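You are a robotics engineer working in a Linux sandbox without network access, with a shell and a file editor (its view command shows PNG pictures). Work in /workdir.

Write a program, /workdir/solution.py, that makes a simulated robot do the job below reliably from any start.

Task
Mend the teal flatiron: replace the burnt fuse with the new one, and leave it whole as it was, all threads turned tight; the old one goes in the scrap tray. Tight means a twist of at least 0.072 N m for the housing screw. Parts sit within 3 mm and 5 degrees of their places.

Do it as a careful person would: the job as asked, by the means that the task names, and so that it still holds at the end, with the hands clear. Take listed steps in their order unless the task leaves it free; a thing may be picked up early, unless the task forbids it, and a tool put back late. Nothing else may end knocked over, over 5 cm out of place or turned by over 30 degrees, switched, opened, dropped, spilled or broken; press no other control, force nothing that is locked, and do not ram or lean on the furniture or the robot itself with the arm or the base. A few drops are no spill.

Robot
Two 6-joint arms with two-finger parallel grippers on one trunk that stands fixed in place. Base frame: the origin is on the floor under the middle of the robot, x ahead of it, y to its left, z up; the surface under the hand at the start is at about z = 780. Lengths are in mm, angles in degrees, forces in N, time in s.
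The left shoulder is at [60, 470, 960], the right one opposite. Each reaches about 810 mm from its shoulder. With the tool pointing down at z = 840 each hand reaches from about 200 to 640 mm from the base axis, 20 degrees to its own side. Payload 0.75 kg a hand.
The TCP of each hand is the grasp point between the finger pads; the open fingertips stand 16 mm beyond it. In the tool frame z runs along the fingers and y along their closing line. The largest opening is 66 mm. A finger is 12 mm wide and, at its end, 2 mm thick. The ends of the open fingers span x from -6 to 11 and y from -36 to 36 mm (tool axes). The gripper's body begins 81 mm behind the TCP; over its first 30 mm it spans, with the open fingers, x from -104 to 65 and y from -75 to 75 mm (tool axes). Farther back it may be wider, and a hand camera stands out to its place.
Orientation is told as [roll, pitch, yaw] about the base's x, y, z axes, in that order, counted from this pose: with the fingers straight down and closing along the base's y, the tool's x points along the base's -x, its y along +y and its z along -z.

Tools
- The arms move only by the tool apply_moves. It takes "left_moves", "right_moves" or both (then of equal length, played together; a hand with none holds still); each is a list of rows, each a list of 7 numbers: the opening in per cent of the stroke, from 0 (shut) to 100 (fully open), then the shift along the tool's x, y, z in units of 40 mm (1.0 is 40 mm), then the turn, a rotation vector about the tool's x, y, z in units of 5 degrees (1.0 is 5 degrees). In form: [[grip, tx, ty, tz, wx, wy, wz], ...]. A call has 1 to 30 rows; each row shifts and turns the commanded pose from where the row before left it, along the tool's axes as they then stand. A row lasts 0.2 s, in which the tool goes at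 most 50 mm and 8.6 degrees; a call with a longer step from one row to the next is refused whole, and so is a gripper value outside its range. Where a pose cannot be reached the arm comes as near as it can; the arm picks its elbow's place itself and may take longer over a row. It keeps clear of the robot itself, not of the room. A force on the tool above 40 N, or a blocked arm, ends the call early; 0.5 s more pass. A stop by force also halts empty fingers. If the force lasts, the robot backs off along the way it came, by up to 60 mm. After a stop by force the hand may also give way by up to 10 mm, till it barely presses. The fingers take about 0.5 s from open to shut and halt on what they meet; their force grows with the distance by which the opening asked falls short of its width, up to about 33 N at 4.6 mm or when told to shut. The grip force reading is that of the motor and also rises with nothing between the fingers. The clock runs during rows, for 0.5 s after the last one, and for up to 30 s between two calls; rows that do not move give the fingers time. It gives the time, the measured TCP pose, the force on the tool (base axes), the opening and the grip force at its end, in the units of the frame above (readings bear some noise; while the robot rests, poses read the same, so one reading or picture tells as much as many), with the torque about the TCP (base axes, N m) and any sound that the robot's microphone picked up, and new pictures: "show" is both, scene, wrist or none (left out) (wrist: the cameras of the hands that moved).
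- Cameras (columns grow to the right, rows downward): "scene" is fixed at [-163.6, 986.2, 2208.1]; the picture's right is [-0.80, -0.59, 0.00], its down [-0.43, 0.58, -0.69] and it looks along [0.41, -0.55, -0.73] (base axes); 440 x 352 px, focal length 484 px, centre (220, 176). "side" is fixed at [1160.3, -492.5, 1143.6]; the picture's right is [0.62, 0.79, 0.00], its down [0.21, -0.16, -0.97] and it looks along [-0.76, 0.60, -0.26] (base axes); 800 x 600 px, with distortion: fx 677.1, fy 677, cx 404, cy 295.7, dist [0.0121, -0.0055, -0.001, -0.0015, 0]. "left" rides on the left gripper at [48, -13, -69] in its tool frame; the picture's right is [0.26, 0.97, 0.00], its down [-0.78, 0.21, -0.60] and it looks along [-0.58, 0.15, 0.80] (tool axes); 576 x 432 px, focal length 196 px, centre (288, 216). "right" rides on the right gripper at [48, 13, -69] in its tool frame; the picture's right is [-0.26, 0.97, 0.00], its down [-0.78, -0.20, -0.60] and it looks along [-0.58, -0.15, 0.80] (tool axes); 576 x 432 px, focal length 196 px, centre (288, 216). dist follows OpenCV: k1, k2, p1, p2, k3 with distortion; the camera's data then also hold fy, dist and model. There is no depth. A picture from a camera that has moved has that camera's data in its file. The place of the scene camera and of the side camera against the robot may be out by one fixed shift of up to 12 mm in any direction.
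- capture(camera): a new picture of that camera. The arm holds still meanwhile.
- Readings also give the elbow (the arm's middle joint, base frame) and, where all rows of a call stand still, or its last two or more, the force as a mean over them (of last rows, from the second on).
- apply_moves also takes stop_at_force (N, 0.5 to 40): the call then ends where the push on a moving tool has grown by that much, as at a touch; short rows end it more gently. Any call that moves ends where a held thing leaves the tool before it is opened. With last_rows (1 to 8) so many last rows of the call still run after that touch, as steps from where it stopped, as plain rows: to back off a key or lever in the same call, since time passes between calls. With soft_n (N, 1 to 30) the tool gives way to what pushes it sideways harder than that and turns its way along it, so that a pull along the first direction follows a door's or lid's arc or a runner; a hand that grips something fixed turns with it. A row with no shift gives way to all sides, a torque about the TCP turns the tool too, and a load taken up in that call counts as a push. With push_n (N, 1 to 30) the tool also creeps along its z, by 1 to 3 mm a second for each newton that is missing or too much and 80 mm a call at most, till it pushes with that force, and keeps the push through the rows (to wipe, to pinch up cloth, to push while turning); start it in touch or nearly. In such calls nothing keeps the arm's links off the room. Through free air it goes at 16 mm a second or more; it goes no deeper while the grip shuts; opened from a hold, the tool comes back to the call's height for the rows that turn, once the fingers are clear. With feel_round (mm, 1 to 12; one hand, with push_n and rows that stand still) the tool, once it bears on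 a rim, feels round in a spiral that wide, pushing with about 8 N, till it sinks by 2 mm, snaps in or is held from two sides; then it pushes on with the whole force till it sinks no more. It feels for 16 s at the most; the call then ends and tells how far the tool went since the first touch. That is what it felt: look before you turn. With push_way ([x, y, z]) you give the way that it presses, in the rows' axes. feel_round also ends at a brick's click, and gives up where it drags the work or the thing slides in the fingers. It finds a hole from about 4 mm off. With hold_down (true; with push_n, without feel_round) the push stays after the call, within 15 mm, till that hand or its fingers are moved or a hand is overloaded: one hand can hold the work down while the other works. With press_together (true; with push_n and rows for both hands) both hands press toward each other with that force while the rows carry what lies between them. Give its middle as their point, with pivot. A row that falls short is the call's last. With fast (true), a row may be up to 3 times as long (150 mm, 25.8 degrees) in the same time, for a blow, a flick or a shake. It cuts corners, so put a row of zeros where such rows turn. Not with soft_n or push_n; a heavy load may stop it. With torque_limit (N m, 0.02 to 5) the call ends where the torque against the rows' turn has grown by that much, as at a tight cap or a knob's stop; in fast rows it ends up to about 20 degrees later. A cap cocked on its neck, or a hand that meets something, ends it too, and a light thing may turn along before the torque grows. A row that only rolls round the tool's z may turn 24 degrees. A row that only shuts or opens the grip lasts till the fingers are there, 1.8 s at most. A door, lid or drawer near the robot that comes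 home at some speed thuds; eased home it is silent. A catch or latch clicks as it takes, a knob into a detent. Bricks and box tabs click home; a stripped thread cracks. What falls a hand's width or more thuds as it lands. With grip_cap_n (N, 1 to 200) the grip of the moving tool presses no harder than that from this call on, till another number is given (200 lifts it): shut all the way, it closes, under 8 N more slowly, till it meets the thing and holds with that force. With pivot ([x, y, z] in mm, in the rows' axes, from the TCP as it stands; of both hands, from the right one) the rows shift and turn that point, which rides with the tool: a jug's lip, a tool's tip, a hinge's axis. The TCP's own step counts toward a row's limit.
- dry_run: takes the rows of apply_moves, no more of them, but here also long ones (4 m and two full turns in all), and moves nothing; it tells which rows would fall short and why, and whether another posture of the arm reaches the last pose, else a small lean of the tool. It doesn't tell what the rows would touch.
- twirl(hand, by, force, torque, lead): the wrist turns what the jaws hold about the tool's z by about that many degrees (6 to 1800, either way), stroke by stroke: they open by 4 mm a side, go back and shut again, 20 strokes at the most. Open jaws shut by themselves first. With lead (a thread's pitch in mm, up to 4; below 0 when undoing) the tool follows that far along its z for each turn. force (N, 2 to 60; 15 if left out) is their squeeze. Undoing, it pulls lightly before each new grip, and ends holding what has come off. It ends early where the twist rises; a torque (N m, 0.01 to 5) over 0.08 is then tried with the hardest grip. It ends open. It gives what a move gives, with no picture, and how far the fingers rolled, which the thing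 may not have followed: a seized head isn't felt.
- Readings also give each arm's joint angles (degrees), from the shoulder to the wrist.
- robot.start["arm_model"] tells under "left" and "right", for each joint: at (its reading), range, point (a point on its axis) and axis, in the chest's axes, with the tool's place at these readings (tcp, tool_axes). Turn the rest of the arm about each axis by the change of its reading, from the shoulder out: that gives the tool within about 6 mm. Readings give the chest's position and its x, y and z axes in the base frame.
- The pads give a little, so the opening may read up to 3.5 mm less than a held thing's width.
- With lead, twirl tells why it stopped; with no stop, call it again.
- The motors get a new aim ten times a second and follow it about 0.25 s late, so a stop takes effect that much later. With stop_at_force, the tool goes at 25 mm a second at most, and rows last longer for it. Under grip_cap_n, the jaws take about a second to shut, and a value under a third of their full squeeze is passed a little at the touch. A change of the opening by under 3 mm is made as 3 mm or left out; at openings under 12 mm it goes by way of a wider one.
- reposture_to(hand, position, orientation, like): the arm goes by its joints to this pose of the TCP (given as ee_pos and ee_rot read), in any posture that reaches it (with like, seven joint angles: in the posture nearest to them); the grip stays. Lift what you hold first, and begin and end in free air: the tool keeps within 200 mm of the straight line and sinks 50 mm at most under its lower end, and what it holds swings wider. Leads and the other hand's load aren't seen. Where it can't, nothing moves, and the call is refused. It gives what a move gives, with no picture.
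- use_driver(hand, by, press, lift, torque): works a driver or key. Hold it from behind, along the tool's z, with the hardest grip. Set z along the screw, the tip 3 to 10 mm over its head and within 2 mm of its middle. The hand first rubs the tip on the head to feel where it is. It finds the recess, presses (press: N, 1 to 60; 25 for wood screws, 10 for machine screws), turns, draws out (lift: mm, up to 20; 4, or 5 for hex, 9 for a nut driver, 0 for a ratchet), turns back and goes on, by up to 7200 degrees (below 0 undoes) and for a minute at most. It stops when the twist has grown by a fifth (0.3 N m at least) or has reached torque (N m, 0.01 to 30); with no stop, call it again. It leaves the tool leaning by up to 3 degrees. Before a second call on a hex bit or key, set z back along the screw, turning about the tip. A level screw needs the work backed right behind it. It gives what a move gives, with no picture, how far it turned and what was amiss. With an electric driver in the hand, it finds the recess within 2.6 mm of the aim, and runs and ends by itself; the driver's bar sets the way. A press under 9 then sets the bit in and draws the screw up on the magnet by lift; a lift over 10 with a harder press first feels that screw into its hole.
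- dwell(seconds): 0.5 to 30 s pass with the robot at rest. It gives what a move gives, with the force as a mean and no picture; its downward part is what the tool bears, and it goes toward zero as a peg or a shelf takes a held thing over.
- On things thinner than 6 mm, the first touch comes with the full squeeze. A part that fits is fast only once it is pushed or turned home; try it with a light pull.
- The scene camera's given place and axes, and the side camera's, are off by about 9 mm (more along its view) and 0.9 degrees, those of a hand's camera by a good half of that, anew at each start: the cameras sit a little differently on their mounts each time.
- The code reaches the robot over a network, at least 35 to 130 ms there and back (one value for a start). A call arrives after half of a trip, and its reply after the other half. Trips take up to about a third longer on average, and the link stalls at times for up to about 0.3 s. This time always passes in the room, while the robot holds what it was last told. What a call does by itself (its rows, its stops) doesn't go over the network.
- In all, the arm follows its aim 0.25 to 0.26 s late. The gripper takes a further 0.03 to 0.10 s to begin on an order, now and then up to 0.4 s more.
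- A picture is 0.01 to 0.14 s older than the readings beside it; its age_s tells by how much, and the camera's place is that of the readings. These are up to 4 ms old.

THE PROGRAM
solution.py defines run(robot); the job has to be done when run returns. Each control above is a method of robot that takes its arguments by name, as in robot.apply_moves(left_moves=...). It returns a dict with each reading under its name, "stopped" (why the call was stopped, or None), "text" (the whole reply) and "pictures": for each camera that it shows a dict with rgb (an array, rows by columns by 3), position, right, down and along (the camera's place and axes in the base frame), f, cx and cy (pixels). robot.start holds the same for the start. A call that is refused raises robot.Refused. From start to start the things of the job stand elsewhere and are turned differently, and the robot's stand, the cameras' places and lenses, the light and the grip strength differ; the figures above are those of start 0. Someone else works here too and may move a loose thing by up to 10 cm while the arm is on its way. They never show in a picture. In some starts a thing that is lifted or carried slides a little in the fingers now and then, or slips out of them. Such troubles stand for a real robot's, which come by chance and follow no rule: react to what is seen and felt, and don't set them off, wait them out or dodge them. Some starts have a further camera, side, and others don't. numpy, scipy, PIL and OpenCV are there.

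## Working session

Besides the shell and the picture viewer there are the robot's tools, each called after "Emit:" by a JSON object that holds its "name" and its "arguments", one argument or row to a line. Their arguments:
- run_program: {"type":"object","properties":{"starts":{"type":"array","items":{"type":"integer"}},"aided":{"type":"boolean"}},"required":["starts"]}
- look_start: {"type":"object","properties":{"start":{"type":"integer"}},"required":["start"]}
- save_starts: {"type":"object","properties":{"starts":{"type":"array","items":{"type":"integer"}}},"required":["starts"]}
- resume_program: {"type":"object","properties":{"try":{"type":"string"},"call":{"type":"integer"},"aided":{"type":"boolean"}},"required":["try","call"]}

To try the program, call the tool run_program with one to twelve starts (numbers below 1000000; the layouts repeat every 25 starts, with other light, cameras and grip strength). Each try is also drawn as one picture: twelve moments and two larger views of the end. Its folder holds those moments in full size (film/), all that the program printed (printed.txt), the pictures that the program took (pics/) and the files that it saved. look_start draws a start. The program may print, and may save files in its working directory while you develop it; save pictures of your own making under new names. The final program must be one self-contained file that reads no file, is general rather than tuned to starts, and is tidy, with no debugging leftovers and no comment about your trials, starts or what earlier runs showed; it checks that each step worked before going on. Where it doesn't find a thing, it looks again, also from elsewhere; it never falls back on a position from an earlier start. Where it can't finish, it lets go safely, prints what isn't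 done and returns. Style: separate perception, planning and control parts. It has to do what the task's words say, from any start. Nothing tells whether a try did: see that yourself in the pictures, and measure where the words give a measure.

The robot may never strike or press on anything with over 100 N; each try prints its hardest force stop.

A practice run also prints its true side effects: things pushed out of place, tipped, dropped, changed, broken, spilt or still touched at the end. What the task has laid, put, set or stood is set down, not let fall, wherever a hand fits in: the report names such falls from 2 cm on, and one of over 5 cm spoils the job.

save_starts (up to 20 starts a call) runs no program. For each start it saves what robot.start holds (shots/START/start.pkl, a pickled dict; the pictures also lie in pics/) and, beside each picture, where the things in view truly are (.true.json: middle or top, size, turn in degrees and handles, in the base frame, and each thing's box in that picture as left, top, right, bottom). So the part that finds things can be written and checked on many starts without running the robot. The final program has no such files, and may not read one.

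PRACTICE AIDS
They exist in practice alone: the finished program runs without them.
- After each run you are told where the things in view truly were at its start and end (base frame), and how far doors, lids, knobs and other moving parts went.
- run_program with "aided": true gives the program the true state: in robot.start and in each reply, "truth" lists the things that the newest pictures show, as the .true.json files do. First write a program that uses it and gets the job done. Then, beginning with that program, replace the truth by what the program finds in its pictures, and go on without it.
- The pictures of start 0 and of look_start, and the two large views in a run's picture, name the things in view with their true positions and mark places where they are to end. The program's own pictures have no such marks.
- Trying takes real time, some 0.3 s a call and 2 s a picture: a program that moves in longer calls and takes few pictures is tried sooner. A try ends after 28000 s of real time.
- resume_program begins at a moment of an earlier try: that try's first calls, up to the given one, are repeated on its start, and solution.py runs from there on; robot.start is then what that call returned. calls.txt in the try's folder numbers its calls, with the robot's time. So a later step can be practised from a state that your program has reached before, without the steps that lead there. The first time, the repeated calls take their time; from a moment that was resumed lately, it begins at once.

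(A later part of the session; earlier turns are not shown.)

```bash
cd /workdir && sed -n 1,420p src/f_job.py
```

```text
class Job:
    """The steps of the repair."""

    TRIES = 8
    THREAD, PITCH = 6.15, 0.8
    STROKE_OPENING, LIGHT_GRIP, WIDE_OPENING = 13.5, 5.5, 30.0
    HEAVY, PINCH = 7.3, 2.0

    def __init__(self, robot):
        self.arms = [Arm(robot, side) for side in ("left", "right")]
        self.parts = iron_parts()
        whole = [SOLEPLATE, BURNT_FUSE, SKIRT, TANK, HOUSING, *HEADS.values(), NEEDLE, HEEL]
        self.bench = Bench(Thing(whole, frame((430, 60, 790)), "iron"))
        self.iron, self.tray = self.bench.iron, Thing([TRAY], np.eye(4), "scrap tray")
        self.planner = Planner(self.bench, self.arms)
        self.at_work = list(self.arms)
        self.held = self.grip = self.helper = self.fallen = None
        self.parked = []
        self.out = dict.fromkeys(SCREWS, 0.0)

    def steps(self):
        heel, housing, tank, skirt, old, new, needle = self.parts.values()
        return [
            ("find the iron, the new fuse and the scrap tray", self.survey),
            ("take the heel rest off", lambda: self.take_off(heel, [housing, tank, skirt])),
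            ("free the needle", lambda: self.free_needle(needle)),
            ("undo the nose screw", lambda: self.undo("nose")),
            ("undo the rear screw", lambda: self.undo("rear")),
            ("take the housing off", lambda: self.open_up(housing, [tank, skirt])),
            ("take the tank off", lambda: self.take_off(tank, [skirt])),
            ("take the skirt off", lambda: self.take_off(skirt, [])),
            ("put the burnt fuse in the scrap tray", lambda: self.scrap(old)),
            ("fit the new fuse", lambda: self.put_on(new)),
            ("put the skirt on", lambda: self.put_on(skirt)),
            ("put the tank on", lambda: self.put_on(tank)),
            ("put the housing on", lambda: self.put_on(housing)),
            ("turn the nose screw tight", lambda: self.do_up("nose")),
            ("turn the rear screw tight", lambda: self.do_up("rear")),
            ("push the needle home", lambda: self.seat_needle(needle)),
            ("put the heel rest on", lambda: self.put_on(heel))]

    def run(self):
        steps = self.steps()
        try:
            while steps:
                self.attempt(steps[0][1])
                steps.pop(0)
        except (Stuck, self.arms[0].robot.Refused) as trouble:
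            print("Stopped:", trouble)
            print("Not done:", "; ".join(name for name, _ in steps))
        try:
            self.let_go()
            self.use(None)
        except (Mishap, Stuck) as trouble:
            print("The hands are not at rest:", trouble)

    def attempt(self, step):
        for tries_left in range(self.TRIES)[::-1]:
            try:
                self.let_go()
                self.recover()
                return step()
            except Mishap as mishap:
                if not tries_left:
                    raise Stuck(mishap)

    # Moving

    def use(self, arm):
        """Sends the other arm to rest, unless it holds the iron."""
        for other in [other for other in self.at_work if other not in (arm, self.helper)]:
            self.travel(other, rest_pose(other))
            self.at_work.remove(other)
        if arm and arm not in self.at_work:
            self.at_work.append(arm)

    def travel(self, arm, goal):
        carrying = self.held and self.grip.arm is arm
        path = self.planner.route(arm, goal, *((self.held, self.grip.pose) if carrying else ()))
        if path is None:
            raise Mishap("no clear way for the %s hand" % arm.side)
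        self.check(arm, arm.follow(path))
        arm.resync()

    def check(self, arm, stopped=None):
        """Makes sure that a move went through and that what is carried is still there."""
        if self.held and self.grip.arm is arm:
            self.held.pose = arm.pose @ inverse(self.grip.pose)
            if arm.gap < self.grip.hold.width - 4:
                self.lost()
        if stopped:
            arm.resync()
            raise Mishap(stopped)

    def lost(self):
        part, arm = self.held, self.grip.arm
        self.held, self.fallen = None, part
        self.back_off(arm)
        raise Mishap("the %s slipped from the fingers" % part.name)

    def back_off(self, arm, height=45):
        arm.resync()
        self.check(arm, arm.line(within_reach(arm, raised(arm.pose, height)), 12))

    # Looking

    def look(self, arm, pose=None):
        if pose is not None:
            self.use(arm)
            self.travel(arm, pose)
        view = arm.view()
        arm.gains = arm.gains * view.balance(self.bench.board, self.bench.others())
        return view

    def chart(self, arm, pose):
        """Looks from a pose with the hand wide open, and notes where the board is bare."""
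        arm.opening = arm.STROKE
        view = self.look(arm, pose)
        self.bench.map.update(view, self.bench.others())
        return view

    def overviews(self, points):
        """Views from above of one point after another."""
        for point, turned in points:
            for arm in self.planner.nearest_first(point):
                pose = self.planner.overview(arm, point, turned=turned)
                if pose is not None:
                    yield self.chart(arm, pose)
                    break

    def search(self, thing, near, spread=70.0):
        """Looks for a thing round a place, and then farther and farther from it."""
        def wanted(places):
            return 1 / (1 + (np.linalg.norm(places - near, axis=1) / spread) ** 4)

        for arm, pose, point in itertools.islice(self.planner.lookouts(wanted, 170, self.at_work), 12):
            view = self.chart(arm, pose)
            guess = thing.at(self.bench.laid(thing, point, 0))
            found = candidates([view], guess, self.bench.board, self.bench.others(thing), 170, thing.headings)
            for score, pose in found[:2]:
                if score > max(0.35, 0.8 * found[0][0]) and self.inspect(thing, pose):
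                    return
        raise Stuck("the %s is nowhere to be seen" % thing.name)

    def inspect(self, thing, pose):
        """Looks from close by whether a thing lies about at a pose."""
        known, thing.pose = thing.pose, pose
        for arm, pose in self.planner.close_ups(thing, self.at_work)[:1]:
            if self.bench.seek(thing, [self.look(arm, pose)], 25, thing.headings):
                return True
        thing.pose = known
        return False

    def locate(self, thing, arm, tool, opening):
        """Looks at a thing from over the pose at which the hand is to work on it."""
        before, arm.opening = thing.pose, opening
        pose = self.planner.vantage(arm, thing, tool, opening)
        if pose is None:
            raise Mishap("no place to look from")
        view = self.look(arm, pose)
        if not (self.bench.confirm(thing, [view]) or self.bench.seek(thing, [view], 40, range(-24, 25, 8))):
            if thing in self.parts.values():
                self.fallen = thing
            else:
                self.search(thing, thing.place)
            raise Mishap("the %s is not where it had been" % thing.name)
        if np.linalg.norm(thing.place - apply(before, thing.middle)) > 9 or abs(offset(before, thing.pose)[5]) > 7:
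            raise Mishap("the %s has moved" % thing.name)

    def recover(self):
        """Finds a part that has slipped or been moved. It may be back in its seat, or lie askew."""
        part, iron = self.fallen, self.iron
        if part is None:
            return
        board = self.bench.board.pose[2, 3]
        foot = np.clip(part.pose[2, 3] + part.foot, board, board + POST_TOP)
        part.pose = self.bench.laid(part, part.place, heading(part.pose), foot)
        views = [self.chart(arm, pose) for arm, pose in self.planner.close_ups(part, self.at_work, 160)[:3]]
        seats = part.seats(iron.pose)
        if not self.bench.seek_fallen(part, views, seats):
            part.pose, part.askew = self.bench.laid(part, part.place, heading(part.pose)), False
            self.search(part, part.place)
        self.fallen = None
        self.parked = [other for other in self.parked if other is not part]
        gaps = [np.abs(offset(part.pose, seat)) for seat in seats]
        if not part.snap and any((gap < (9, 9, 3, 2, 2, 5)).all() for gap in gaps):
            self.count_as_seated(part)
        self.bench.confirm(iron, views)

    def survey(self):
        for arm in self.arms:
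            arm.resync()
        self.find_iron()
        views = [view for arm in self.at_work + [arm for arm in self.arms if arm not in self.at_work]
                 for view in self.calibrate(arm)]
        for view in views:
            self.bench.map.update(view, [self.iron])
        self.bench.loose = []
        for thing in (self.tray, self.parts["new fuse"]):
            self.search(thing, apply(self.bench.board.pose, (-200, -50, 0)), 170)
            self.bench.loose.append(thing)

    def find_iron(self):
        for x, y in ((430, 90), (430, -90), (450, 300), (450, -300), (560, 120), (560, -120), (300, 0)):
            point = np.array([x, y, 800.0])
            arm = self.planner.nearest_first(point)[0]
            self.use(arm)
            self.iron.pose = self.bench.board.pose = frame((x, y, 790))
            for radius in (220, 70):
                pose = within_reach(arm, aimed(point, 270, 22, bearing(arm, point)))
                self.check(arm, arm.line(pose, 30))
                view = arm.view()
                view.balance(self.bench.board, [self.iron])
                if not self.bench.seek(self.iron, [view], radius, spread=Bench.UNSURE, reaches=Bench.FAR):
                    break
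                point = self.iron.place * (1, 1, 0) + (0, 0, 800)
                self.iron.pose = self.bench.laid(self.iron, point, heading(self.iron.pose))
            else:
                self.bench.board.pose = self.iron.pose
                return
        raise Stuck("the iron is nowhere to be seen")

    def calibrate(self, arm):
        """Learns an arm's errors from views of the iron, the board and its own fingers."""
        first = not any(other.calibration.values.any() for other in self.arms)
        board, iron, views, found = self.bench.board, self.iron, [], []
        free = (15, 15, 8, 0.01, 0.01, 4) if first else (0.01,) * 6
        for k, pose in enumerate(self.planner.calibration_poses(arm, 8)):
            arm.opening = (66.0, 36.0, 66.0, 16.0)[k % 4]
            view, known = self.look(arm, pose), iron.pose
            if self.bench.seek(iron, [view], 50, (-6, 0, 6), Bench.UNSURE, Bench.FAR):
                views.append(view)
                found += self.bench.sighting(iron, [view], Bench.UNSURE, reaches=(3, 2)).outlines
                iron.pose = known
                calibrate(arm.calibration, [found], [], [iron], [free], 30)
                calibrate(arm.calibration, [found], [], [iron], [free], 3)
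                board.pose = iron.pose if first else board.pose
        if len(views) < 5:
            raise Mishap("too few views of the iron")
        for reach, finger_reach in ((8, 14), (6, 10), (4, 6), (3, 4), (2, 3), (2, 2)):
            outlines = [[Outline(view, thing, [other] + view.fingers).search(reach) for view in views]
                        for thing, other in ((iron, board), (board, iron))]
            fingers = [(Outline(view, view.fingers[k], [view.fingers[1 - k]]).search(finger_reach), k)
                       for view in views for k in (0, 1)]
            calibrate(arm.calibration, outlines, fingers, [iron, board], [free, free], 0.5 * finger_reach)
            if first:
                board.pose = raised(board.pose, iron.pose[2, 3] - board.pose[2, 3])
        if self.bench.sighting(iron, views, (0.01,) * 6, reaches=(2,)).quality < 0.6:
            raise Mishap("the views of the iron do not agree")
        arm.doubt = 0.0
        return views

    # Taking and putting

    def pick(self, part, grip):
        """Grips a part where it lies or sits and lifts it clear."""
        if part in self.bench.loose:
            self.close_on(part, grip)
            height = self.planner.way_up(part)[-1, 2]
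            self.held, self.grip, part.askew = part, grip, False
            return self.back_off(grip.arm, height)
        with self.steadied(grip):
            self.close_on(self.iron, grip)
            self.draw_out(part, grip)

    @contextlib.contextmanager
    def steadied(self, grip):
        """Has the other hand hold the iron down meanwhile, if the grip calls for it."""
        if grip.helper is None:
            yield
            return
        arm, tool = grip.helper
        self.locate(self.iron, arm, self.iron.pose @ tool, 20)
        tool, arm.opening = self.iron.pose @ tool, 0.0
        try:
            self.check(arm, arm.line(raised(tool, 30)))
            self.check(arm, arm.line(raised(tool, 10), 6))
            height, bears = arm.sink(tool, beyond=7, step=4, bearing=8, free=0.0)
            if not bears or abs(height) > 5:
                raise Mishap("the %s hand does not get to hold the iron" % arm.side)
            self.helper, self.bench.hands = arm, [Thing([OTHER_HAND], arm.pose)]
            yield
        finally:
            self.helper, self.bench.hands = None, []
            self.back_off(arm)
            self.use(grip.arm)

    def draw_out(self, part, grip):
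        """Lifts a gripped part out of the iron; puts it back if the iron hangs on it."""
        arm, start = grip.arm, grip.arm.pose
        part.pose = self.iron.pose
        self.iron.shapes = [shape for shape in self.iron.shapes if shape not in part.shapes]
        self.bench.loose.append(part)
        self.held, self.grip = part, grip
        for height in (1.5, 3, 4.5, 6, 8, 10) if HOUSING in part.shapes else ():
            arm.settle(raised(start, height), 0.6, 1.0, tries=2)
        stopped = arm.line(raised(start, 20), 3)
        caught = part.latched = part.latched and not arm.popped
        self.check(arm, stopped)
        if HOUSING in part.shapes:
            self.weigh_up()
            caught = np.linalg.norm(offset(grip.pose, self.grip.pose)[3:]) > 4
        for shift in self.planner.way_out(part):
            if not caught and arm.force[2] > -self.HEAVY:
                self.check(arm, arm.line(shifted(start, shift), 5))
        if caught or arm.force[2] < -self.HEAVY:
            arm.sink(start, step=5, free=0.0)
            self.leave_in_seat()
            raise Caught("the %s does not come free" % part.name)

    def leave_in_seat(self):
        part = self.held
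        self.release()
        self.count_as_seated(part)

    def count_as_seated(self, part):
        part.askew = False
        self.bench.loose.remove(part)
        self.iron.shapes += part.shapes

    def recheck(self, arm, thing):
        if not self.bench.confirm(thing, [self.look(arm)], Bench.CLOSE):
            self.back_off(arm, 25)
            raise Mishap("the %s is not where it was" % thing.name)

    def close_on(self, thing, grip):
        arm, hold = grip.arm, grip.hold
        arm.sounds = ""
        self.locate(thing, arm, thing.pose @ grip.pose, hold.opening)
        up = thing.pose[:3, 2] if thing.askew else UP
        self.check(arm, arm.line(shifted(thing.pose @ grip.pose, 30 * up)))
        self.check(arm, arm.line(shifted(thing.pose @ grip.pose, 18 * up), 6))
        self.recheck(arm, thing)
        tool = thing.pose @ grip.pose
        arm.settle(shifted(tool, 18 * up), 0.7, 3)
        height, _ = arm.sink(tool, step=6, up=up)
        if height < 2.5:
            arm.settle(tool, 0.5, 0.8 if hold.floor else 1.2, tries=4)
            arm.grip(0, 3)
            if abs(arm.gap - hold.width) < 2.5:
                return
            arm.grip(hold.opening)
        self.back_off(arm)
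        raise Mishap("the fingers did not get hold")

    def weigh_up(self):
        """Measures how the held part lies in the fingers. Returns the view."""
        part, grip = self.held, self.grip
        self.check(grip.arm)
        view = self.look(grip.arm)
        closing = np.abs(grip.pose[:3, 1])
        spread = np.r_[3 - 2.3 * closing, 2 + 4 * closing]
        for scale, reaches in ((1, (8, 5, 3, 2)), (2.5, (20, 14, 9, 5, 3, 2))):
            seen = self.bench.sighting(part, [view], spread * scale, reaches=reaches, pivot=np.array(grip.hold.touch))
            if seen.quality > 0.5:
                part.pose = seen.pose
                self.grip = grip._replace(pose=inverse(seen.pose) @ view.tool)
                break
        return view

    def release(self):
        """Opens the fingers, draws the hand up and leaves the part where the hand had it."""
        part, grip, arm = self.held, self.grip, self.grip.arm
        self.check(arm)
        self.held = None
        arm.resync()
        arm.grip(grip.hold.opening, 3)
        self.back_off(arm)

    def set_down(self, pose):
        """Stands the held part at a pose on the board or in the tray."""
        part, arm = self.held, self.grip.arm
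        self.use(arm)
        self.travel(arm, within_reach(arm, raised(pose, 48) @ self.grip.pose))
        self.weigh_up()
        tool = self.tool_for(pose)
        self.check(arm, arm.line(raised(tool, 16), 8))
        height, _ = arm.sink(tool, beyond=2.0, step=5, bearing=4)
        if height > 7:
            self.back_off(arm)
            raise Mishap("the spot for the %s is taken" % part.name)
        grip = self.grip
        self.release()
        part.pose = pose
        self.locate(part, arm, tool, grip.hold.opening)

    def tool_for(self, pose):
        """The tool's pose that brings the held part to a pose, or to its place if the arm cannot turn it so."""
        tool = pose @ self.grip.pose
        if reachable(self.grip.arm, raised(tool, 15), 604):
            return tool
        touch = np.array(self.grip.hold.touch)
        return pose @ frame(touch) @ frame(rotation=self.grip.rotation) @ frame(-apply(inverse(self.grip.pose), touch))

    def let_go(self):
        """Stands what the hand still holds on the nearest free spot."""
        if self.held:
            part, grip = self.held, self.grip
            self.back_off(grip.arm, 20)
            spots = self.planner.spots(part, self.bench.others(part))
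            for pose in sorted(spots, key=lambda spot: np.linalg.norm(offset(part.pose, spot))):
                if self.planner.can_hold(grip, part, pose, self.planner.LIFT, self.planner.obstacles(part)):
                    return self.set_down(pose)
            raise Stuck("no room to set the %s down" % part.name)

    def take_off(self, part, next_parts):
        if part in self.parked:
            grip = self.any_grip(part)
            return self.locate(part, grip.arm, part.pose @ grip.pose, grip.hold.opening)
        later = [self.parts["burnt fuse"], self.parts["new fuse"]]
        move = self.planner.parking([part] + next_parts, later)
        if move:
            list(self.overviews([(apply(move.pose, part.middle), 0)]))
            move = self.planner.parking([part] + next_parts, later)
        if not move:
            list(self.overviews([(apply(self.bench.board.pose, (x, -60, 0)), 0) for x in (-250, 0, 250)]))
            raise Mishap("no room for the " + part.name)
        self.pick(part, move.grip)
```

```bash
cd /workdir && sed -n 420,780p src/f_job.py
```

```text
        self.pick(part, move.grip)
        self.parked.append(part)
        self.set_down(move.pose)

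    def open_up(self, housing, next_parts):
        """Takes the housing off. If a screw holds it, or it drops back, both screws are seen to again."""
        for end in () if housing in self.bench.loose else SCREWS:
            self.undo(end)
        try:
            self.take_off(housing, next_parts)
        except Mishap as mishap:
            if self.fallen or isinstance(mishap, Caught):
                self.out = dict.fromkeys(SCREWS, self.THREAD + (1.0 if self.fallen else -0.5))
            raise

    def any_grip(self, part):
        grips = self.planner.first_grips(part)
        if not grips:
            raise Stuck("the %s is out of reach" % part.name)
        return grips[0]

    def bring(self, part, goals, way):
        """Gets a part into a grip that reaches one of its goals, by way of the board if need be."""
        for _ in range(3):
            move, direct = self.planner.carry(part, goals, way)
            if move is None:
                raise Mishap("no grip takes the %s to its place" % part.name)
            self.pick(part, move.grip)
            if direct:
                return move.pose
            self.set_down(move.pose)
        raise Mishap("the %s does not get within reach" % part.name)

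    def scrap(self, fuse):
        for view in self.overviews([(self.tray.place, 0)]):
            if not self.bench.confirm(self.tray, [view], (8, 8, 0.7, 0.3, 0.3, 6)):
                self.search(self.tray, self.tray.place)
        floor = self.tray.pose[2, 3] + TRAY_FLOOR
        goals = [self.bench.laid(fuse, self.tray.place, heading(self.tray.pose) + yaw, floor) for yaw in range(0, 360, 30)]
        self.set_down(self.bring(fuse, goals, self.planner.LIFT))

    def put_on(self, part):
        if part not in self.bench.loose:
            grip = self.any_grip(part)
            return self.locate(self.iron, grip.arm, self.iron.pose @ grip.pose, grip.hold.opening)
        way = self.planner.way_out(part)
        turned = inverse(self.iron.pose) @ self.bring(part, part.seats(self.iron.pose), way)
        arm = self.grip.arm
        self.travel(arm, shifted(self.iron.pose @ turned, way[-1] + (0, 0, 6)) @ self.grip.pose)
        try:
            for gate in part.gates:
                if not any(self.insert(part, gate, turned, aside) for aside in spiral(13)):
                    raise Mishap("the %s does not go in" % part.name)
        except Mishap:
            if self.held:
                self.check(arm, arm.line(shifted(self.iron.pose @ turned, way[-1]) @ self.grip.pose, 5))
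                self.let_go()
                self.locate(self.iron, arm, self.iron.pose @ turned @ self.grip.pose, arm.STROKE)
            raise
        tool = arm.pose
        self.leave_in_seat()
        self.locate(self.iron, arm, tool, self.grip.hold.opening)

    def take_aim(self, turned):
        """Measures the held part and the iron in one view. Returns the tool's pose that seats the part."""
        view = self.weigh_up()
        for scale, reaches in ((1, (8, 5, 3, 2)), (4, (18, 12, 8, 5, 3, 2))):
            spread = np.multiply((1.5, 1.5, 0.5, 0.2, 0.2, 1), (scale, scale, 1, 1, 1, scale))
            seen = self.bench.sighting(self.iron, [view], spread, reaches=reaches)
            if seen.quality > 0.55 and seen.count > 60:
                self.iron.pose = seen.pose
                break
        if apply(self.grip.pose, TIP_CORNERS)[:, 2].min() < HOLDER_TOP + 0.5:
            self.held.holds = [hold._replace(floor=hold.floor + 0.7) for hold in self.held.holds]
            raise Mishap("the fingertips would meet the holder before the %s is home" % self.held.name)
        return self.tool_for(self.iron.pose @ turned)

    def insert(self, part, gate, turned, aside):
        """Lowers the held part through a gate, and after the last one into its seat. Returns whether it went."""
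        arm = self.grip.arm
        tool = shifted(self.take_aim(turned), aside)
        focus = apply(inverse(self.grip.pose), gate.point)
        if arm.pose[2, 3] - tool[2, 3] > gate.height + 8:
            self.check(arm, arm.line(raised(tool, gate.height + 7), 4))
        self.check(arm, arm.thread(raised(tool, gate.height), focus, np.clip(70 / part.size, 0.25, 0.8)))
        arm.sounds = ""
        if gate is not part.gates[-1]:
            went = self.needle_enters(raised(tool, gate.height - 13), focus)
        else:
            if HOUSING in part.shapes and self.stir(raised(tool, 2.8), focus):
                tool = self.take_aim(turned)
                arm.settle(raised(tool, 2.8), 0.4, 0.8, 0.3, focus)
            height, bears = arm.sink(tool, beyond=4.0, bearing=6, focus=focus)
            self.check(arm)
            went = height < 3.5 and bears and self.snap_in(arm, part.snap)
        if not went:
            arm.resync()
            self.check(arm, arm.line(raised(tool, gate.height + 9), 4))
        return went

    def snap_in(self, arm, force):
        """Pushes what is under the hand home, if it takes a push. Returns whether it is home."""
        for more in (0, 6, 12) if force else ():
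            if "snap" not in arm.sounds:
                arm.press(force + more)
        return not force or "snap" in arm.sounds

    def stir(self, tool, focus):
        """Circles with the housing just over its seat, which draws a screw off its post's rim and into the post.

        Returns whether the housing got so far down.
        """
        arm = self.grip.arm
        if arm.sink(tool, step=2, focus=focus)[1]:
            return False
        for angle, radius in enumerate(np.linspace(3.0, 1.8, 12)):
            arm.settle(shifted(tool, radius * np.array([np.cos(angle), np.sin(angle), 0])), 0.6, 0.8, 0.4, focus, 2)
        return True

    def onlooker(self):
        """Brings the free hand to where it sees the needle in the held housing. Returns its arm, or None."""
        other = next(arm for arm in self.arms if arm is not self.grip.arm)
        if other not in self.at_work:
            pose = self.planner.side_view(other, self.held, self.grip)
            if pose is None or self.planner.route(other, pose) is None:
                return None
            self.at_work.append(other)
            self.travel(other, pose)
        return other

    def needle_enters(self, tool, focus):
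        """Lowers the housing while the other hand looks on. Returns whether the needle goes down with it."""
        def knob():
            self.check(arm)
            return other and find_knob(other.view(), apply(self.held.pose, (NEEDLE_X, 0, DECK)))

        arm, other = self.grip.arm, self.onlooker()
        before = knob()
        if arm.sink(tool, focus=focus)[1]:
            return False
        after = knob()
        return before is None or after is not None and after - before < 5

    # The needle

    def free_needle(self, needle):
        """Pulls the needle out of its catch and leaves it in the housing."""
        self.any_grip(needle)
        grip = next(self.planner.steadied_first(needle, self.planner.first_grips(needle)))
        arm = grip.arm
        with self.steadied(grip):
            self.close_on(self.iron, grip)
            tool = arm.pose
            self.check(arm, arm.line(raised(tool, 12), 3))
            free = arm.popped or grip.helper is not None and arm.force[2] > -5
            arm.sink(raised(tool, 3 * free), step=5)
            arm.grip(grip.hold.opening)
            self.back_off(arm)
        if not free:
            raise Mishap("the needle does not come free")
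        self.iron.shapes = [LOOSE_NEEDLE if shape is NEEDLE else shape for shape in self.iron.shapes]
        self.parts["housing"].shapes = [HOUSING, LOOSE_NEEDLE]

    def seat_needle(self, needle):
        self.iron.shapes = [NEEDLE if shape is LOOSE_NEEDLE else shape for shape in self.iron.shapes]
        grip = self.any_grip(needle)
        arm = grip.arm
        self.locate(self.iron, arm, self.iron.pose @ grip.pose, 20)
        top = apply(self.iron.pose, (NEEDLE_X, 0, NEEDLE.high[2]))
        tool = frame(top, (self.iron.pose @ grip.pose)[:3, :3]) @ frame((-PAD_X, 0, -TIP_Z))
        arm.opening = 6.0
        self.check(arm, arm.line(raised(tool, 14), 10))
        arm.settle(raised(tool, 14), 0.8, 3)
        arm.sounds = ""
        height, _ = arm.sink(tool, beyond=4.0)
        home = height < 6 and self.snap_in(arm, needle.snap)
        self.back_off(arm)
        if not home:
            raise Mishap("the needle does not snap home")

    # The screws

    def rise(self, end):
        return self.PITCH * np.clip(self.out[end], 0, self.THREAD)

    def at_screw(self, stance, roll=0.0, ahead=0.7):
        return stance_pose(stance, self.iron.pose, roll, self.rise(stance.end), ahead)

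    def stand_over(self, end):
        """Brings a hand over a screw, and stands the screw up if it leans in its hole."""
        stance = self.planner.turning_stance(end)
        if stance is None:
            raise Stuck("the %s screw is out of reach" % end)
        arm = stance.arm
        self.iron.shapes = [shape for shape in self.iron.shapes if shape is not HEADS[end]]
        self.locate(self.iron, arm, self.at_screw(stance), self.WIDE_OPENING)
        self.check(arm, arm.line(raised(self.at_screw(stance), 26), 12))
        for _ in range(7):
            self.check(arm, arm.line(raised(self.at_screw(stance), 16), 6))
            arm.grip(self.WIDE_OPENING, 1)
            leaning = self.sight_screw(stance)
            if leaning is None:
                arm.opening = self.STROKE_OPENING + 2
                return stance
            self.stand_up(stance, leaning)
        self.back_off(arm, 25)
        raise Mishap("the %s screw does not stand in its hole" % end)

    def sight_screw(self, stance):
        """Corrects the iron's pose from a view of a screw. Returns how far its head leans aside, or None."""
        view = self.look(stance.arm)
        known = self.bench.confirm(self.iron, [view], Bench.CLOSE)
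        place = apply(self.iron.pose, (SCREWS[stance.end], 0, DECK + 1.6 + self.rise(stance.end)))
        found = find_head(view, place)
        if found is not None and np.linalg.norm(found - place) < 2.5:
            self.iron.pose = shifted(self.iron.pose, found - place)
        elif not known:
            self.back_off(stance.arm, 25)
            raise Mishap("the %s screw is not where it was" % stance.end)
        elif found is not None and self.out[stance.end] > self.THREAD - 1:
            return found - place
        return None

    def stand_up(self, stance, leaning):
        """Pinches the head of a loose screw that leans in its hole, which brings it nearer to upright."""
        arm = stance.arm
        arm.opening = min(2 * np.linalg.norm(leaning) + 13, self.WIDE_OPENING)
        upright = raised(self.at_screw(self.planner.pinching_stance(stance, leaning, arm.opening), ahead=2.5), 0.8)
        ahead = unit(upright[:3, 0] * (1, 1, 0))
        along = leaning @ ahead
        tool = shifted(upright, ahead * (along - np.clip(along, 0, 3)))
        self.check(arm, arm.line(raised(tool, 15), 6))
        arm.settle(raised(tool, 15), 0.8, 3, tries=2)
        arm.sink(tool, step=4)
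        arm.settle(tool, 0.6, 0.8, tries=4)
        arm.pinch(self.PINCH)
        self.back_off(arm, 15)

    def astray(self, arm, tool):
        """Whether the fingers stand too far from a screw's middle for a good grip."""
        error = offset(arm.pose, tool)
        return np.linalg.norm(error[:2]) > 1.7 or np.linalg.norm(error[3:]) > 2.5

    def ready(self, stance, tool, bearing):
        """Brings the open fingers round the screw's head and lets them touch the deck."""
        arm = stance.arm
        for _ in range(4):
            height = arm.pose[2, 3] - tool[2, 3]
            if height > 4 or self.astray(arm, tool):
                over = raised(tool, max(height, 4))
                arm.resync()
                self.check(arm, arm.line(over))
                arm.settle(over, 0.7, 2.5, tries=4)
            height, bears = arm.sink(tool, beyond=6, step=2.5, bearing=bearing, free=0.0)
            if height > 3.3:
                break
            if bears and not self.astray(arm, tool):
                return
        self.back_off(arm, 25)
        raise Mishap("the fingers do not get round the %s screw" % stance.end)

    def roll_to(self, stance, roll):
        stance.arm.roll(roll - turn_of(inverse(self.at_screw(stance)) @ stance.arm.pose)[2], rest=0)

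    def turn_screw(self, stance, goal, hard=False):
        """Strokes until a screw should be so many turns out.

        A free thread is run with a light grip, just off the deck. Hard strokes are short and bear on the deck.
        """
        arm, end, misses = stance.arm, stance.end, 0
        sense = np.sign(self.out[end] - goal)
        swing, ahead, shut = (12 * sense, 2.0, 0.0) if hard else (stance.swing * sense, 0.7, self.LIGHT_GRIP)
        self.roll_to(stance, swing)
        while sense * (self.out[end] - goal) > 0:
            tool = self.at_screw(stance, swing, ahead)
            if hard or misses or self.astray(arm, tool) or arm.pose[2, 3] - tool[2, 3] > 1.3:
                self.ready(stance, tool, 5 if hard else 3)
            if not hard:
                arm.resync()
            for _ in range(1 if hard else 5):
                stopped = arm.strokes(3, 2 * swing, self.STROKE_OPENING, shut)
                misses = misses + 1 if stopped or not 6.5 < arm.gap < 10 else 0
                self.out[end] -= (not misses) * 6 * swing / 360 * 0.92 * np.cos(np.radians(stance.lean)) ** 2
                if misses or sense * (self.out[end] - goal) <= 0 or self.astray(arm, self.at_screw(stance, swing)):
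                    break
            arm.grip(self.STROKE_OPENING, 1)
            if self.sight_screw(stance) is not None or misses > 3:
                self.back_off(arm, 25)
                raise Mishap("the fingers do not get the %s screw" % end)

    def resists(self, stance, sense):
        """Whether a screw holds out against two of three firm turns one way."""
        arm, stops = stance.arm, 0
        self.roll_to(stance, -11 * sense)
        self.ready(stance, self.at_screw(stance, -11 * sense, 2.0), 3)
        for tried in range(1, 4):
            arm.resync()
            arm.grip(0, 3)
            stops += 6.5 < arm.gap < 10 and "torque" in (arm.roll(22 * sense, torque_limit=0.02) or "")
            arm.grip(self.STROKE_OPENING, 1)
            if 2 in (stops, tried - stops):
                break
            self.roll_to(stance, -11 * sense)
        return stops == 2

    def stands_out(self, stance, height):
        """Feels whether a screw's head reaches to a height over the deck."""
        arm, over = stance.arm, raised(self.at_screw(stance, ahead=2.0), height)
        arm.resync()
        self.check(arm, arm.line(over))
        arm.settle(over, 0.8, 0.6)
        arm.grip(self.LIGHT_GRIP, 3)
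        there = arm.gap > 6.5
        arm.grip(self.STROKE_OPENING)
        return there

    def undo(self, end):
        free = self.THREAD + 1.2
        if self.out[end] >= free:
            return
        stance = self.stand_over(end)
        for _ in range(4 if self.out[end] < 1 else 0):
            self.turn_screw(stance, self.out[end] + 0.25, hard=True)
            if not self.resists(stance, -1):
                break
            self.out[end] = 0.0
        self.turn_screw(stance, free)
        out = self.stands_out(stance, 5.5)
        self.back_off(stance.arm, 25)
        if not out:
            self.out[end] = 0.0
            raise Mishap("the %s screw has not come out" % end)

    def do_up(self, end):
        self.out[end] = np.clip(self.out[end], 0, self.THREAD)
        stance = self.stand_over(end)
        for goal in -0.3 - 0.7 * np.arange(6):
            self.turn_screw(stance, goal)
            if self.resists(stance, 1):
                break
        self.turn_screw(stance, self.out[end] - 0.9, hard=True)
        tight = self.resists(stance, 1)
        out = self.stands_out(stance, 4.5)
        self.back_off(stance.arm, 25)
        if out or not tight:
            self.out[end] = self.THREAD * out
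            raise Mishap("the %s screw has not gone tight" % end)
        self.iron.shapes.append(HEADS[end])


def spiral(count):
    """Small shifts to try, the nearest first."""
    yield np.zeros(3)
    for k in range(count - 1):
        angle = 2.4 * k
        yield 0.75 * np.sqrt(k) * np.array([np.cos(angle), np.sin(angle), 0])


def run(robot):
    Job(robot).run()
```

```bash
cd /workdir && cat src/e_arm.py
```

```text
class Mishap(Exception):
    """A step did not work out. It may at another try, after a new look."""


class Caught(Mishap):
    """A part does not come out of the iron."""


class Stuck(Exception):
    """The job cannot go on."""


class Arm:
    """One arm, moved in true poses, with the joints' friction made up for."""

    LEADS = np.array([[0.12, -0.2, 0.1, 0.1, 0.25, 0.15], [-0.14, -0.4, -0.7, -0.15, -0.4, -0.2]])
    JUMP = np.array([0.04, 0.1, 0.15, 0.12, 0.12, 0.15])
    MOST_PULL = np.array([1.2, 3.0, 2.5, 1.5, 2.2, 2.2])
    SHOULDER_LOAD = -2.1
    STRAIGHTEST = 4.0
    STROKE = 66.0

    def __init__(self, robot, side):
        self.robot, self.side = robot, side
        start = robot.start
        self.chain = Chain(start["arm_model"][side], np.array(start["chest position"]).round())
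        self.sounds = ""
        self.take(start)
        self.picture = start["pictures"][side]
        axes = np.array([self.picture["right"], self.picture["down"], self.picture["along"]]).T
        camera = frame(self.picture["position"], Rotation.from_matrix(axes).as_matrix())
        self.calibration = Calibration(self.chain, inverse(self.read_pose) @ camera)
        self.doubt = 25.0
        self.gains = np.ones(3)
        self.command = self.q.copy()
        self.opening = min(self.gap, self.STROKE)

    def take(self, reply):
        """Keeps the readings of a reply."""
        self.reply = reply
        self.read_pose = pose_of_reading(reply[self.side + "_ee_pos"], reply[self.side + "_ee_rot"])
        q = self.chain.joints_of(reply[self.side + "_joint angles"])
        pose, jacobian = self.chain.forward(q, True)
        weights = np.array([0.4, 0.4, 0.4, 1, 1, 1])
        system = np.vstack([jacobian * weights[:, None], np.eye(6)])
        self.q = q + np.linalg.lstsq(system, np.r_[offset(pose, self.read_pose) * weights, np.zeros(6)], rcond=None)[0]
        self.force = np.array(reply.get(self.side + "_mean force", reply[self.side + "_force"]))
        self.gap = reply[self.side + "_finger_gap"]
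        self.sounds += "".join(line for line in reply["text"].splitlines() if "heard" in line)

    @property
    def pose(self):
        return self.calibration.tool(self.q)

    @property
    def popped(self):
        """Whether the last catch that was heard let go."""
        return "pop" in self.sounds.rpartition("snap")[2]

    def view(self):
        self.picture = self.robot.capture(camera=self.side)["pictures"][self.side]
        view = View(self.picture, self.calibration, self.q.copy(), self.gap)
        view.develop(self.gains)
        return view

    def lead(self, q, direction):
        """How far each command has to run ahead of its joint to move it in the given direction."""
        lead = np.where(direction > 0, self.LEADS[0], self.LEADS[1])
        if direction[1] < 0:
            lead[1] += self.SHOULDER_LOAD * np.hypot(*(self.chain.forward(q)[:2, 3] - self.chain.shoulder[:2])) / 500
        return lead

    @property
    def idle(self):
        """The command at which friction holds every joint still."""
        return self.q + (self.lead(self.q, -np.ones(6)) + self.LEADS[0]) / 2

    def resync(self):
        """Makes the robot's commanded pose the one kept here, with no joint pulling."""
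        command = self.idle
        pose = self.chain.forward(command)
        angles = Rotation.from_matrix(pose[:3, :3] @ TOOL_DOWN).as_euler("xyz", degrees=True)
        with contextlib.suppress(self.robot.Refused):
            self.take(self.robot.reposture_to(hand=self.side, position=pose[:3, 3].tolist(),
                                              orientation=angles.tolist(), like=self.reply[self.side + "_joint angles"]))
            self.command = command

    def send(self, rows, **options):
        """Sends rows of opening (mm), shift (mm) and turn (degrees). Returns why the robot stopped early, or None."""
        rows = (np.array(rows, float) / np.r_[self.STROKE / 100, 40, 40, 40, 5, 5, 5]).round(7).tolist()
        for first in range(0, len(rows), 30):
            self.take(self.robot.apply_moves(**{self.side + "_moves": rows[first:first + 30]}, **options))
            if self.reply["stopped"]:
                self.command = self.q.copy()
                return self.reply["stopped"]
        return None

    def play(self, commands, rest=1, **options):
        """Sends joint commands, one a row, and some rows at rest."""
        poses = [self.chain.forward(self.command)]
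        for command in commands:
            self.command = np.clip(command, self.chain.low + 1, self.chain.high - 1)
            self.command[2] = max(command[2], self.chain.crank + self.STRAIGHTEST)
            last, pose = poses[-1], self.chain.forward(self.command)
            gap = offset(last, pose)
            pieces = int(max(np.linalg.norm(gap[:3]) / 48, np.linalg.norm(gap[3:]) / 8.4)) + 1
            poses += [blend(last, pose, (i + 1) / pieces) for i in range(pieces)]
        steps = [inverse(a) @ b for a, b in zip(poses, poses[1:])] + [np.eye(4)] * rest
        return self.send([np.r_[self.opening, step[:3, 3], turn_of(step)] for step in steps], **options)

    def follow(self, path):
        """Moves through joint angles, one set a row."""
        commands, lead, turned_at = [], self.command - self.q, self.q.copy()
        for q in path:
            moving = np.abs(q - turned_at) > 0.06
            lead = np.where(moving, self.lead(q, q - turned_at), lead)
            turned_at = np.where(moving, q, turned_at)
            commands.append(q + lead)
        return self.play(commands)

    def line(self, target, step=20.0):
        """Moves straight to a pose, by so many mm a row."""
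        start = self.pose
        gap = offset(start, target)
        count = int(max(np.linalg.norm(gap[:3]) / step, np.linalg.norm(gap[3:]) / 7.0)) + 1
        return self.follow([self.calibration.joints(blend(start, target, (i + 1) / count)) for i in range(count)])

    def motions(self, focus):
        """How a point that rides with the tool moves, and how the tool turns, for one degree of each joint."""
        pose, jacobian = self.chain.forward(self.q, True)
        jacobian[:3] += np.radians(np.cross(jacobian[3:].T, pose[:3, :3] @ focus)).T
        return jacobian

    def error(self, target, focus):
        return offset(self.pose @ frame(focus), target @ frame(focus))

    def nudge(self, target, tolerance=(0.5, 0.5, 1.0, 0.9, 0.9, 0.6), focus=(0, 0, 0)):
        """One correction toward a pose, by those joints that help more than their stick-slip harms."""
        scale = 1 / np.array(tolerance)
        error, jacobian = self.error(target, focus) * scale, self.motions(focus) * scale[:, None]
        best = None
        for used in itertools.product((True, False), repeat=6):
            used = np.array(used)
            change = np.zeros(6)
            change[used] = np.linalg.lstsq(jacobian[:, used], error, rcond=None)[0]
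            cost = np.sum((jacobian @ change - error) ** 2) + np.sum((jacobian[:, used] * self.JUMP[used]) ** 2) * 0.5
            if used.any() and (best is None or cost < best[0]):
                best = cost, change, used
        _, change, used = best
        wanted = self.q + change + self.lead(self.q, change) - np.sign(change) * self.JUMP
        further = self.command + change * 0.8
        command = np.where(change > 0, np.maximum(wanted, further), np.minimum(wanted, further))
        command = np.where(used, command, self.command)
        return self.play([np.clip(command, self.idle - self.MOST_PULL, self.idle + self.MOST_PULL)])

    def settle(self, target, across=0.5, along=1.5, twist=0.6, focus=(0, 0, 0), tries=6):
        """Corrects the pose until the readings show it near enough: sideways, in height and in heading.

        The longer that takes, the more is let pass, so that it ends on one of the better tries.
        """
        tolerance = np.array([across, across, along, 0.9, 0.9, twist])
        for tried in range(3 * tries):
            slack = max(0.5 + tried / tries, 1)
            if (np.abs(self.error(target, focus)) < tolerance * slack).all() or self.force[2] > 12:
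                break
            self.nudge(target, tolerance, focus)

    def thread(self, target, focus, twist):
        """Takes a point that rides with the tool down through its place at a pose, by the shoulder alone."""
        motion = self.motions(focus)[:3, 1]
        self.settle(shifted(target, 3 * motion / motion[2]), 0.3, 1.0, twist, focus, 12)
        change = np.zeros(6)
        change[1] = (self.error(target, focus)[2] - 2) / motion[2]
        return self.play([np.where(change != 0, self.q + change + self.lead(self.q, change), self.idle)])

    def roll(self, angle, **options):
        return self.play([self.command + (0, 0, 0, 0, 0, angle)], **options)

    def sink(self, target, beyond=0.0, step=3.0, bearing=5.0, free=None, focus=(0, 0, 0), up=UP):
        """Goes down to a pose, or beyond it, in short steps and well centred, until the hand bears on something.

        Returns the height over the pose at which it ends, and whether it bears.
        """
        forces, height = [], np.inf
        for _ in range(60):
            before, height = height, self.pose[2, 3] - target[2, 3]
            if free is not None and height < 3 and self.force[2] > free + bearing:
                return height, True
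            if height + beyond < (0.7 if before - height > 0.15 else 1.6):
                break
            stopped = self.nudge(shifted(target, up / up[2] * max(height - step, -beyond)), focus=focus)
            forces.append(self.force[2])
            if stopped or forces[-1] > (min(np.median(forces[:3]), 2.0) if free is None else free + 2) + bearing:
                return self.pose[2, 3] - target[2, 3], True
        return self.pose[2, 3] - target[2, 3], False

    def grip(self, opening, rest=2):
        self.opening = opening
        return self.play([], rest)

    def pinch(self, force):
        """Shuts the fingers with a small force, and opens them as before."""
        opening, self.opening = self.opening, 0.0
        self.play([], 10, grip_cap_n=force)
        self.opening = opening
        self.play([], 4, grip_cap_n=200)

    def press(self, force):
        """Pushes straight down for a moment. The command is not known after that, until a resync."""
        self.send([np.r_[self.opening, np.zeros(6)]] * 8, push_n=force, push_way=(-self.pose[2, :3]).tolist())
        self.command = self.q.copy()

    def strokes(self, count, angle, opening, shut):
        """Opens, rolls back, shuts and rolls on by an angle, so many times; ends shut."""
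        def rows(grip, roll):
            pieces = max(2, int(np.ceil(abs(roll) / 23)))
            return [[grip, 0, 0, 0, 0, 0, share] for share in [0] + [roll / pieces] * pieces + [0]]
        self.opening = shut
        return self.send((rows(opening, -angle) + rows(shut, angle)) * count)
```

```bash
cd /workdir && cat src/c_shapes.py
```

```text
class Solid:
    """A convex piece of a thing. A crisp one is measured by its outline, and by its creases if they show."""

    def __init__(self, colour, *corners, crisp=True, creases=True):
        self.colour, self.crisp, self.creases = colour, crisp, creases
        self.corners = np.vstack(corners)
        self.middle = (self.corners.min(0) + self.corners.max(0)) / 2
        self.radius = np.linalg.norm(self.corners - self.middle, axis=1).max()
        self.hull = ConvexHull(self.corners)
        self.planes = np.unique(self.hull.equations.round(5), axis=0)

    def edges(self, spacing):
        """Points along the edges, the edges' directions there and the planes of the two faces that meet."""
        hull = self.hull
        face, slot = np.nonzero(hull.neighbors > np.arange(len(hull.neighbors))[:, None])
        sides = hull.equations[np.c_[face, hull.neighbors[face, slot]]]
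        first, second = (self.corners[hull.simplices[face, (slot + k) % 3]] for k in (1, 2))
        lengths = np.linalg.norm(second - first, axis=1)
        bent = np.sum(sides[:, 0, :3] * sides[:, 1, :3], axis=1) < 0.99999
        counts = np.maximum(lengths / spacing, 1).astype(int) * (bent & (lengths > 0.6))
        edge = np.repeat(np.arange(len(face)), counts)
        share = (np.arange(len(edge)) - (np.cumsum(counts) - counts)[edge] + 0.5) / counts[edge]
        return first[edge] + (second - first)[edge] * share[:, None], unit(second - first)[edge], sides[edge]


class Shape:
    """A rigid part made of solids, with points along its edges to measure it by and to keep clear of."""

    def __init__(self, *solids):
        self.solids = solids
        self.corners = np.vstack([solid.corners for solid in solids])
        edges = [solid.edges(2.5) for solid in solids]
        points, self.tangents, self.sides = (np.vstack(each) for each in zip(*edges))
        counts = [len(each[0]) for each in edges]
        self.points, self.crisp = points, np.repeat([solid.crisp for solid in solids], counts)
        self.sharp = (np.repeat([solid.creases for solid in solids], counts)
                      & (np.sum(self.sides[:, 0, :3] * self.sides[:, 1, :3], axis=1) < 0.45))
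        self.low, self.high = self.corners.min(0), self.corners.max(0)
        self.skin = points[np.unique(points // 6, axis=0, return_index=True)[1]]


PAINT = 0.1


def box(xs, ys, zs):
    ys = ys if np.ndim(ys) else (-ys, ys)
    return np.array(list(itertools.product(xs, ys, zs)), float)


def rod(x, y, radius, zs):
    angles = np.linspace(0, 2 * np.pi, 16, endpoint=False)
    return np.vstack([np.c_[x + radius * np.cos(angles), y + radius * np.sin(angles), np.full(16, z)] for z in zs])


def mark(x, y, radius, z):
    return rod(x, y, radius, (z, z + PAINT))


def layer(xs, widths, zs, between=(0, 1), inner=None):
    """Corners of a boat-shaped layer, from its half widths at even steps along x."""
    shares = np.linspace(*between, 15 if between == (0, 1) else 6)
    x = xs[0] + shares * (xs[1] - xs[0])
    y = CubicSpline(np.linspace(0, 1, len(widths)), widths)(shares)
    other = -y if inner is None else np.full(len(y), inner)
    return np.vstack([np.c_[x, side, np.full(len(x), z)] for z in zs for side in (y, other)])


def rounded(xs, half_width, radius, zs):
    return np.vstack([rod(x, y, radius, zs) for x in (xs[0] + radius, xs[1] - radius)
                      for y in (radius - half_width, half_width - radius)])


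def mirrored(corners):
    return corners * (1, -1, 1)


WOOD, TEAL, WHITE, RED = (165, 153, 125), (50, 135, 135), (215, 208, 198), (185, 65, 62)
BLACK, BLUE, STEEL, BRASS = (60, 62, 72), (165, 190, 195), (150, 148, 143), (150, 120, 45)
DARK, SOOT, PINK = (36, 36, 36), (55, 45, 38), (185, 105, 90)

# All parts of the iron are given where they sit in it: x toward its nose, z up from the job board.
SCREWS = {"rear": -107.9, "nose": 81}
NEEDLE_X, FUSE_X = 54.1, -70.8
FLOOR, HOLDER_TOP, POST_TOP, SKIRT_TOP, TANK_TOP, DECK, HANDLE_TOP = 12.9, 15.0, 58.2, 29.8, 55.0, 62.0, 133.3
BOX_TOP = 43.9

BOARD = Shape(Solid(WOOD, box((-403.1, 377.2), (-219.9, 100.0), (-11.4, 0))))


def holder_walls(inner=(6.3, 18.3), outer=(8.5, 20.3)):
    for side in (1, -1):
        yield box((FUSE_X + side * inner[0], FUSE_X + side * outer[0]), outer[1], (FLOOR, HOLDER_TOP))
        yield box((FUSE_X - outer[0], FUSE_X + outer[0]), (side * inner[1], side * outer[1]), (FLOOR, HOLDER_TOP))


def fuse_piece(ys):
    half = 6.2
    return box((FUSE_X - half, FUSE_X + half), ys, (FLOOR, 23.9))


SOLEPLATE = Shape(
    Solid(STEEL, layer((-113.3, 111.5), (47.4, 51.7, 51.1, 44.3, 28.4, 3.5), (0, 6.8)), creases=False),
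    Solid(STEEL, layer((-108.0, 98.0), (40.0, 45.0, 44.5, 39.0, 25.0, 2.0), (0, FLOOR)), crisp=False),
    Solid(PINK, box((6.9,), 35.6, (FLOOR, FLOOR + PAINT)), box((69.9,), 13.9, (FLOOR, FLOOR + PAINT))),
    Solid(BRASS, rod(NEEDLE_X, 0, 7.1, (FLOOR, 18.5))),
    *(Solid(BRASS, mark(-95.9, side * 28.5, 3.4, 19.0)) for side in (1, -1)),
    *(Solid(BRASS, wall, creases=False) for wall in holder_walls()),
    *(Solid(STEEL, rod(x, 0, 4.9, (FLOOR, POST_TOP)), creases=False) for x in SCREWS.values()),
    *(Solid(DARK, mark(x, 0, 2.8, POST_TOP)) for x in SCREWS.values()),
    Solid(DARK, box((-140.7, -123.6), 29.8, (7.0, 19.7)), creases=False),
    Solid(STEEL, box((-134.0, -131.9), 12.0, (19, 38.0))))

FUSE_END, FUSE_CAP = 18.1, 12.5
BURNT_FUSE = Shape(Solid(SOOT, fuse_piece(FUSE_END), creases=False))
NEW_FUSE = Shape(
    Solid(WHITE, fuse_piece(FUSE_CAP)),
    *(Solid(BRASS, fuse_piece((side * FUSE_CAP, side * FUSE_END)), creases=False) for side in (1, -1)))

SKIRT = Shape(
    Solid(BLACK, layer((-123.6, 124.9), (54.9, 60.2, 60.0, 51.9, 33.4, 3.6), (SKIRT_TOP,)),
          layer((-123.4, 125.2), (55.0, 59.8, 59.9, 51.5, 32.5, 3.3), (6.2,))),
    Solid(BLACK, box((-42.8, 7.2), 14.0, (SKIRT_TOP,)), box((-43.5, 5.2), 12.1, (BOX_TOP,))),
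    Solid(DARK, mark(-8.0, 0, 7.0, BOX_TOP)),
    Solid(DARK, box((-34.0, -26.0), 7.0, (BOX_TOP, BOX_TOP + PAINT))),
    Solid(DARK, mark(NEEDLE_X, 0, 4.4, SKIRT_TOP)))


def tank_layer(between, inner=None):
    return layer((-95.6, 68.8), (47.2, 49.4, 49.1, 45.5, 37.3, 24.3), (SKIRT_TOP, TANK_TOP), between, inner)


TANK_OPENING, TANK_SLOT = (31.4 / 100, 62.9 / 100), 15.0
TANK = Shape(
    Solid(BLUE, tank_layer((0, TANK_OPENING[0]))),
    Solid(BLUE, tank_layer((TANK_OPENING[1], 1))),
    Solid(BLUE, tank_layer(TANK_OPENING, TANK_SLOT)),
    Solid(BLUE, mirrored(tank_layer(TANK_OPENING, TANK_SLOT))),
    Solid(RED, rod(NEEDLE_X, 0, 7.9, (TANK_TOP, TANK_TOP + 1))),
    Solid(BLACK, mark(NEEDLE_X, 0, 4, TANK_TOP + 1), crisp=False))

HOUSING = Shape(
    Solid(TEAL, layer((-122.5, 122.4), (53.2, 58.6, 58.4, 50.6, 32.7, 3.8), (29.5,)),
          layer((-119.5, 118.5), (49.8, 55.0, 54.6, 46.9, 29.3, 2.1), (59.3,)),
          layer((-115.4, 111.0), (44.3, 49.6, 51.7, 43.8, 24.9, 0.1), (DECK,))),
    Solid(TEAL, rounded((-91, 38), 42, 16, (61,)), rounded((-90, 36), 37, 18, (75,)), crisp=False),
    Solid(WHITE, rounded((-89, 34), 34, 20, (76,)), rounded((-88, 26), 16, 11, (113,)), crisp=False),
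    Solid(TEAL, rounded((-88, 26), 16, 11, (113,)), rounded((-87, 24), 13, 10, (123,)), crisp=False),
    Solid(TEAL, rounded((-88.1, -40), 14.1, 6.8, (122.7,)), rod(10.2, 0, 14.4, (122.8,)),
          rounded((-87.7, -40), 14.6, 9.4, (125.9,)), rod(6.2, 0, 14.8, (126.0,)),
          rounded((-85.7, -40), 13.8, 10.7, (130.0,)), rod(1.7, 0, 13.9, (130.6,)),
          rounded((-76.3, -40), 10.0, 7.4, (133.4,)), rod(0.1, 0, 9.9, (133.2,)), creases=False))

HANDLE = Shape(*HOUSING.solids[1:])

NEEDLE = Shape(Solid(RED, rod(NEEDLE_X, 0, 10.9, (61.4, 80.8)), rod(NEEDLE_X, 0, 9.1, (81.7,))))

LOOSE_NEEDLE = Shape(Solid(RED, rod(NEEDLE_X, 0, 3, (16, DECK)), crisp=False),
                     Solid(RED, rod(NEEDLE_X, 0, 12, (DECK, 88)), crisp=False))

HEEL_FACES = -140.4, -126.4
HEEL = Shape(
    Solid(WHITE, box(HEEL_FACES, 42.6, (18.8,)), box(HEEL_FACES, 44.8, (26.4,)), box(HEEL_FACES, 44.5, (42.9,)),
          box(HEEL_FACES, 35.4, (95.8,)), box(HEEL_FACES, 30.1, (102.3,)), box(HEEL_FACES, 22.9, (104.3,))),
    Solid(WHITE, box((-130, -93.3), 29.9, (62.4, 70.9))),
    Solid(DARK, mark(85.0, 0, 8.0, HEEL_FACES[0] - PAINT)[:, ::-1]))

HEADS = {end: Shape(Solid(STEEL, rod(x, 0, 3.9, (DECK, 65.2)), creases=False))
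         for end, x in SCREWS.items()}

TRAY_FLOOR, TRAY_RIM = 4.0, rounded((-48.8, 48.8), 38.6, 6.1, (0, 20.6))
TRAY = Shape(Solid(RED, rounded((-48.8, 48.8), 38.6, 6.1, (0, TRAY_FLOOR)), creases=False),
             *(Solid(RED, TRAY_RIM[side * TRAY_RIM[:, axis] > inner], creases=False)
               for side in (1, -1) for axis, inner in enumerate((44.7, 34.5))))

# The finger on the tool's +y side when the hand is shut.
FINGER_WAIST = box((-14.3, 15.9), (3.6, 17.7), (-20,))
FINGER = Shape(
    Solid(DARK, box((-1.5, 8.4), (0.2, 1.9), (16.7,)), FINGER_WAIST, creases=False),
    Solid(DARK, FINGER_WAIST, box((-20, 21), (1, 26), (-36,)), box((-28, 28), (1, 29), (-58, -78)), crisp=False))
PALM = Shape(Solid(DARK, box((-104, 65), 80, (-76, -210))), Solid(DARK, box((38, 62), 30, (-61, -76))))

# Room that one hand leaves round the other.
OTHER_HAND = Shape(Solid(DARK, box((-12, 19), 12, (20,)), box((-44, 44), 45, (-60,))),
                   Solid(DARK, box((-122, 83), 98, (-56, -230))))

# Room that the hands stay out of without looking: behind the board, close over it while travelling, and the robot.
TRUNK = Shape(Solid(DARK, box((-200, -100), 50, (840, 1400))))
BACKDROP = Shape(Solid(DARK, box((-500, 500), (-400, -245), (-12, 260))))
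ODDS_AND_ENDS = Shape(Solid(DARK, box((-500, 500), (-400, 200), (-12, 24))))
```

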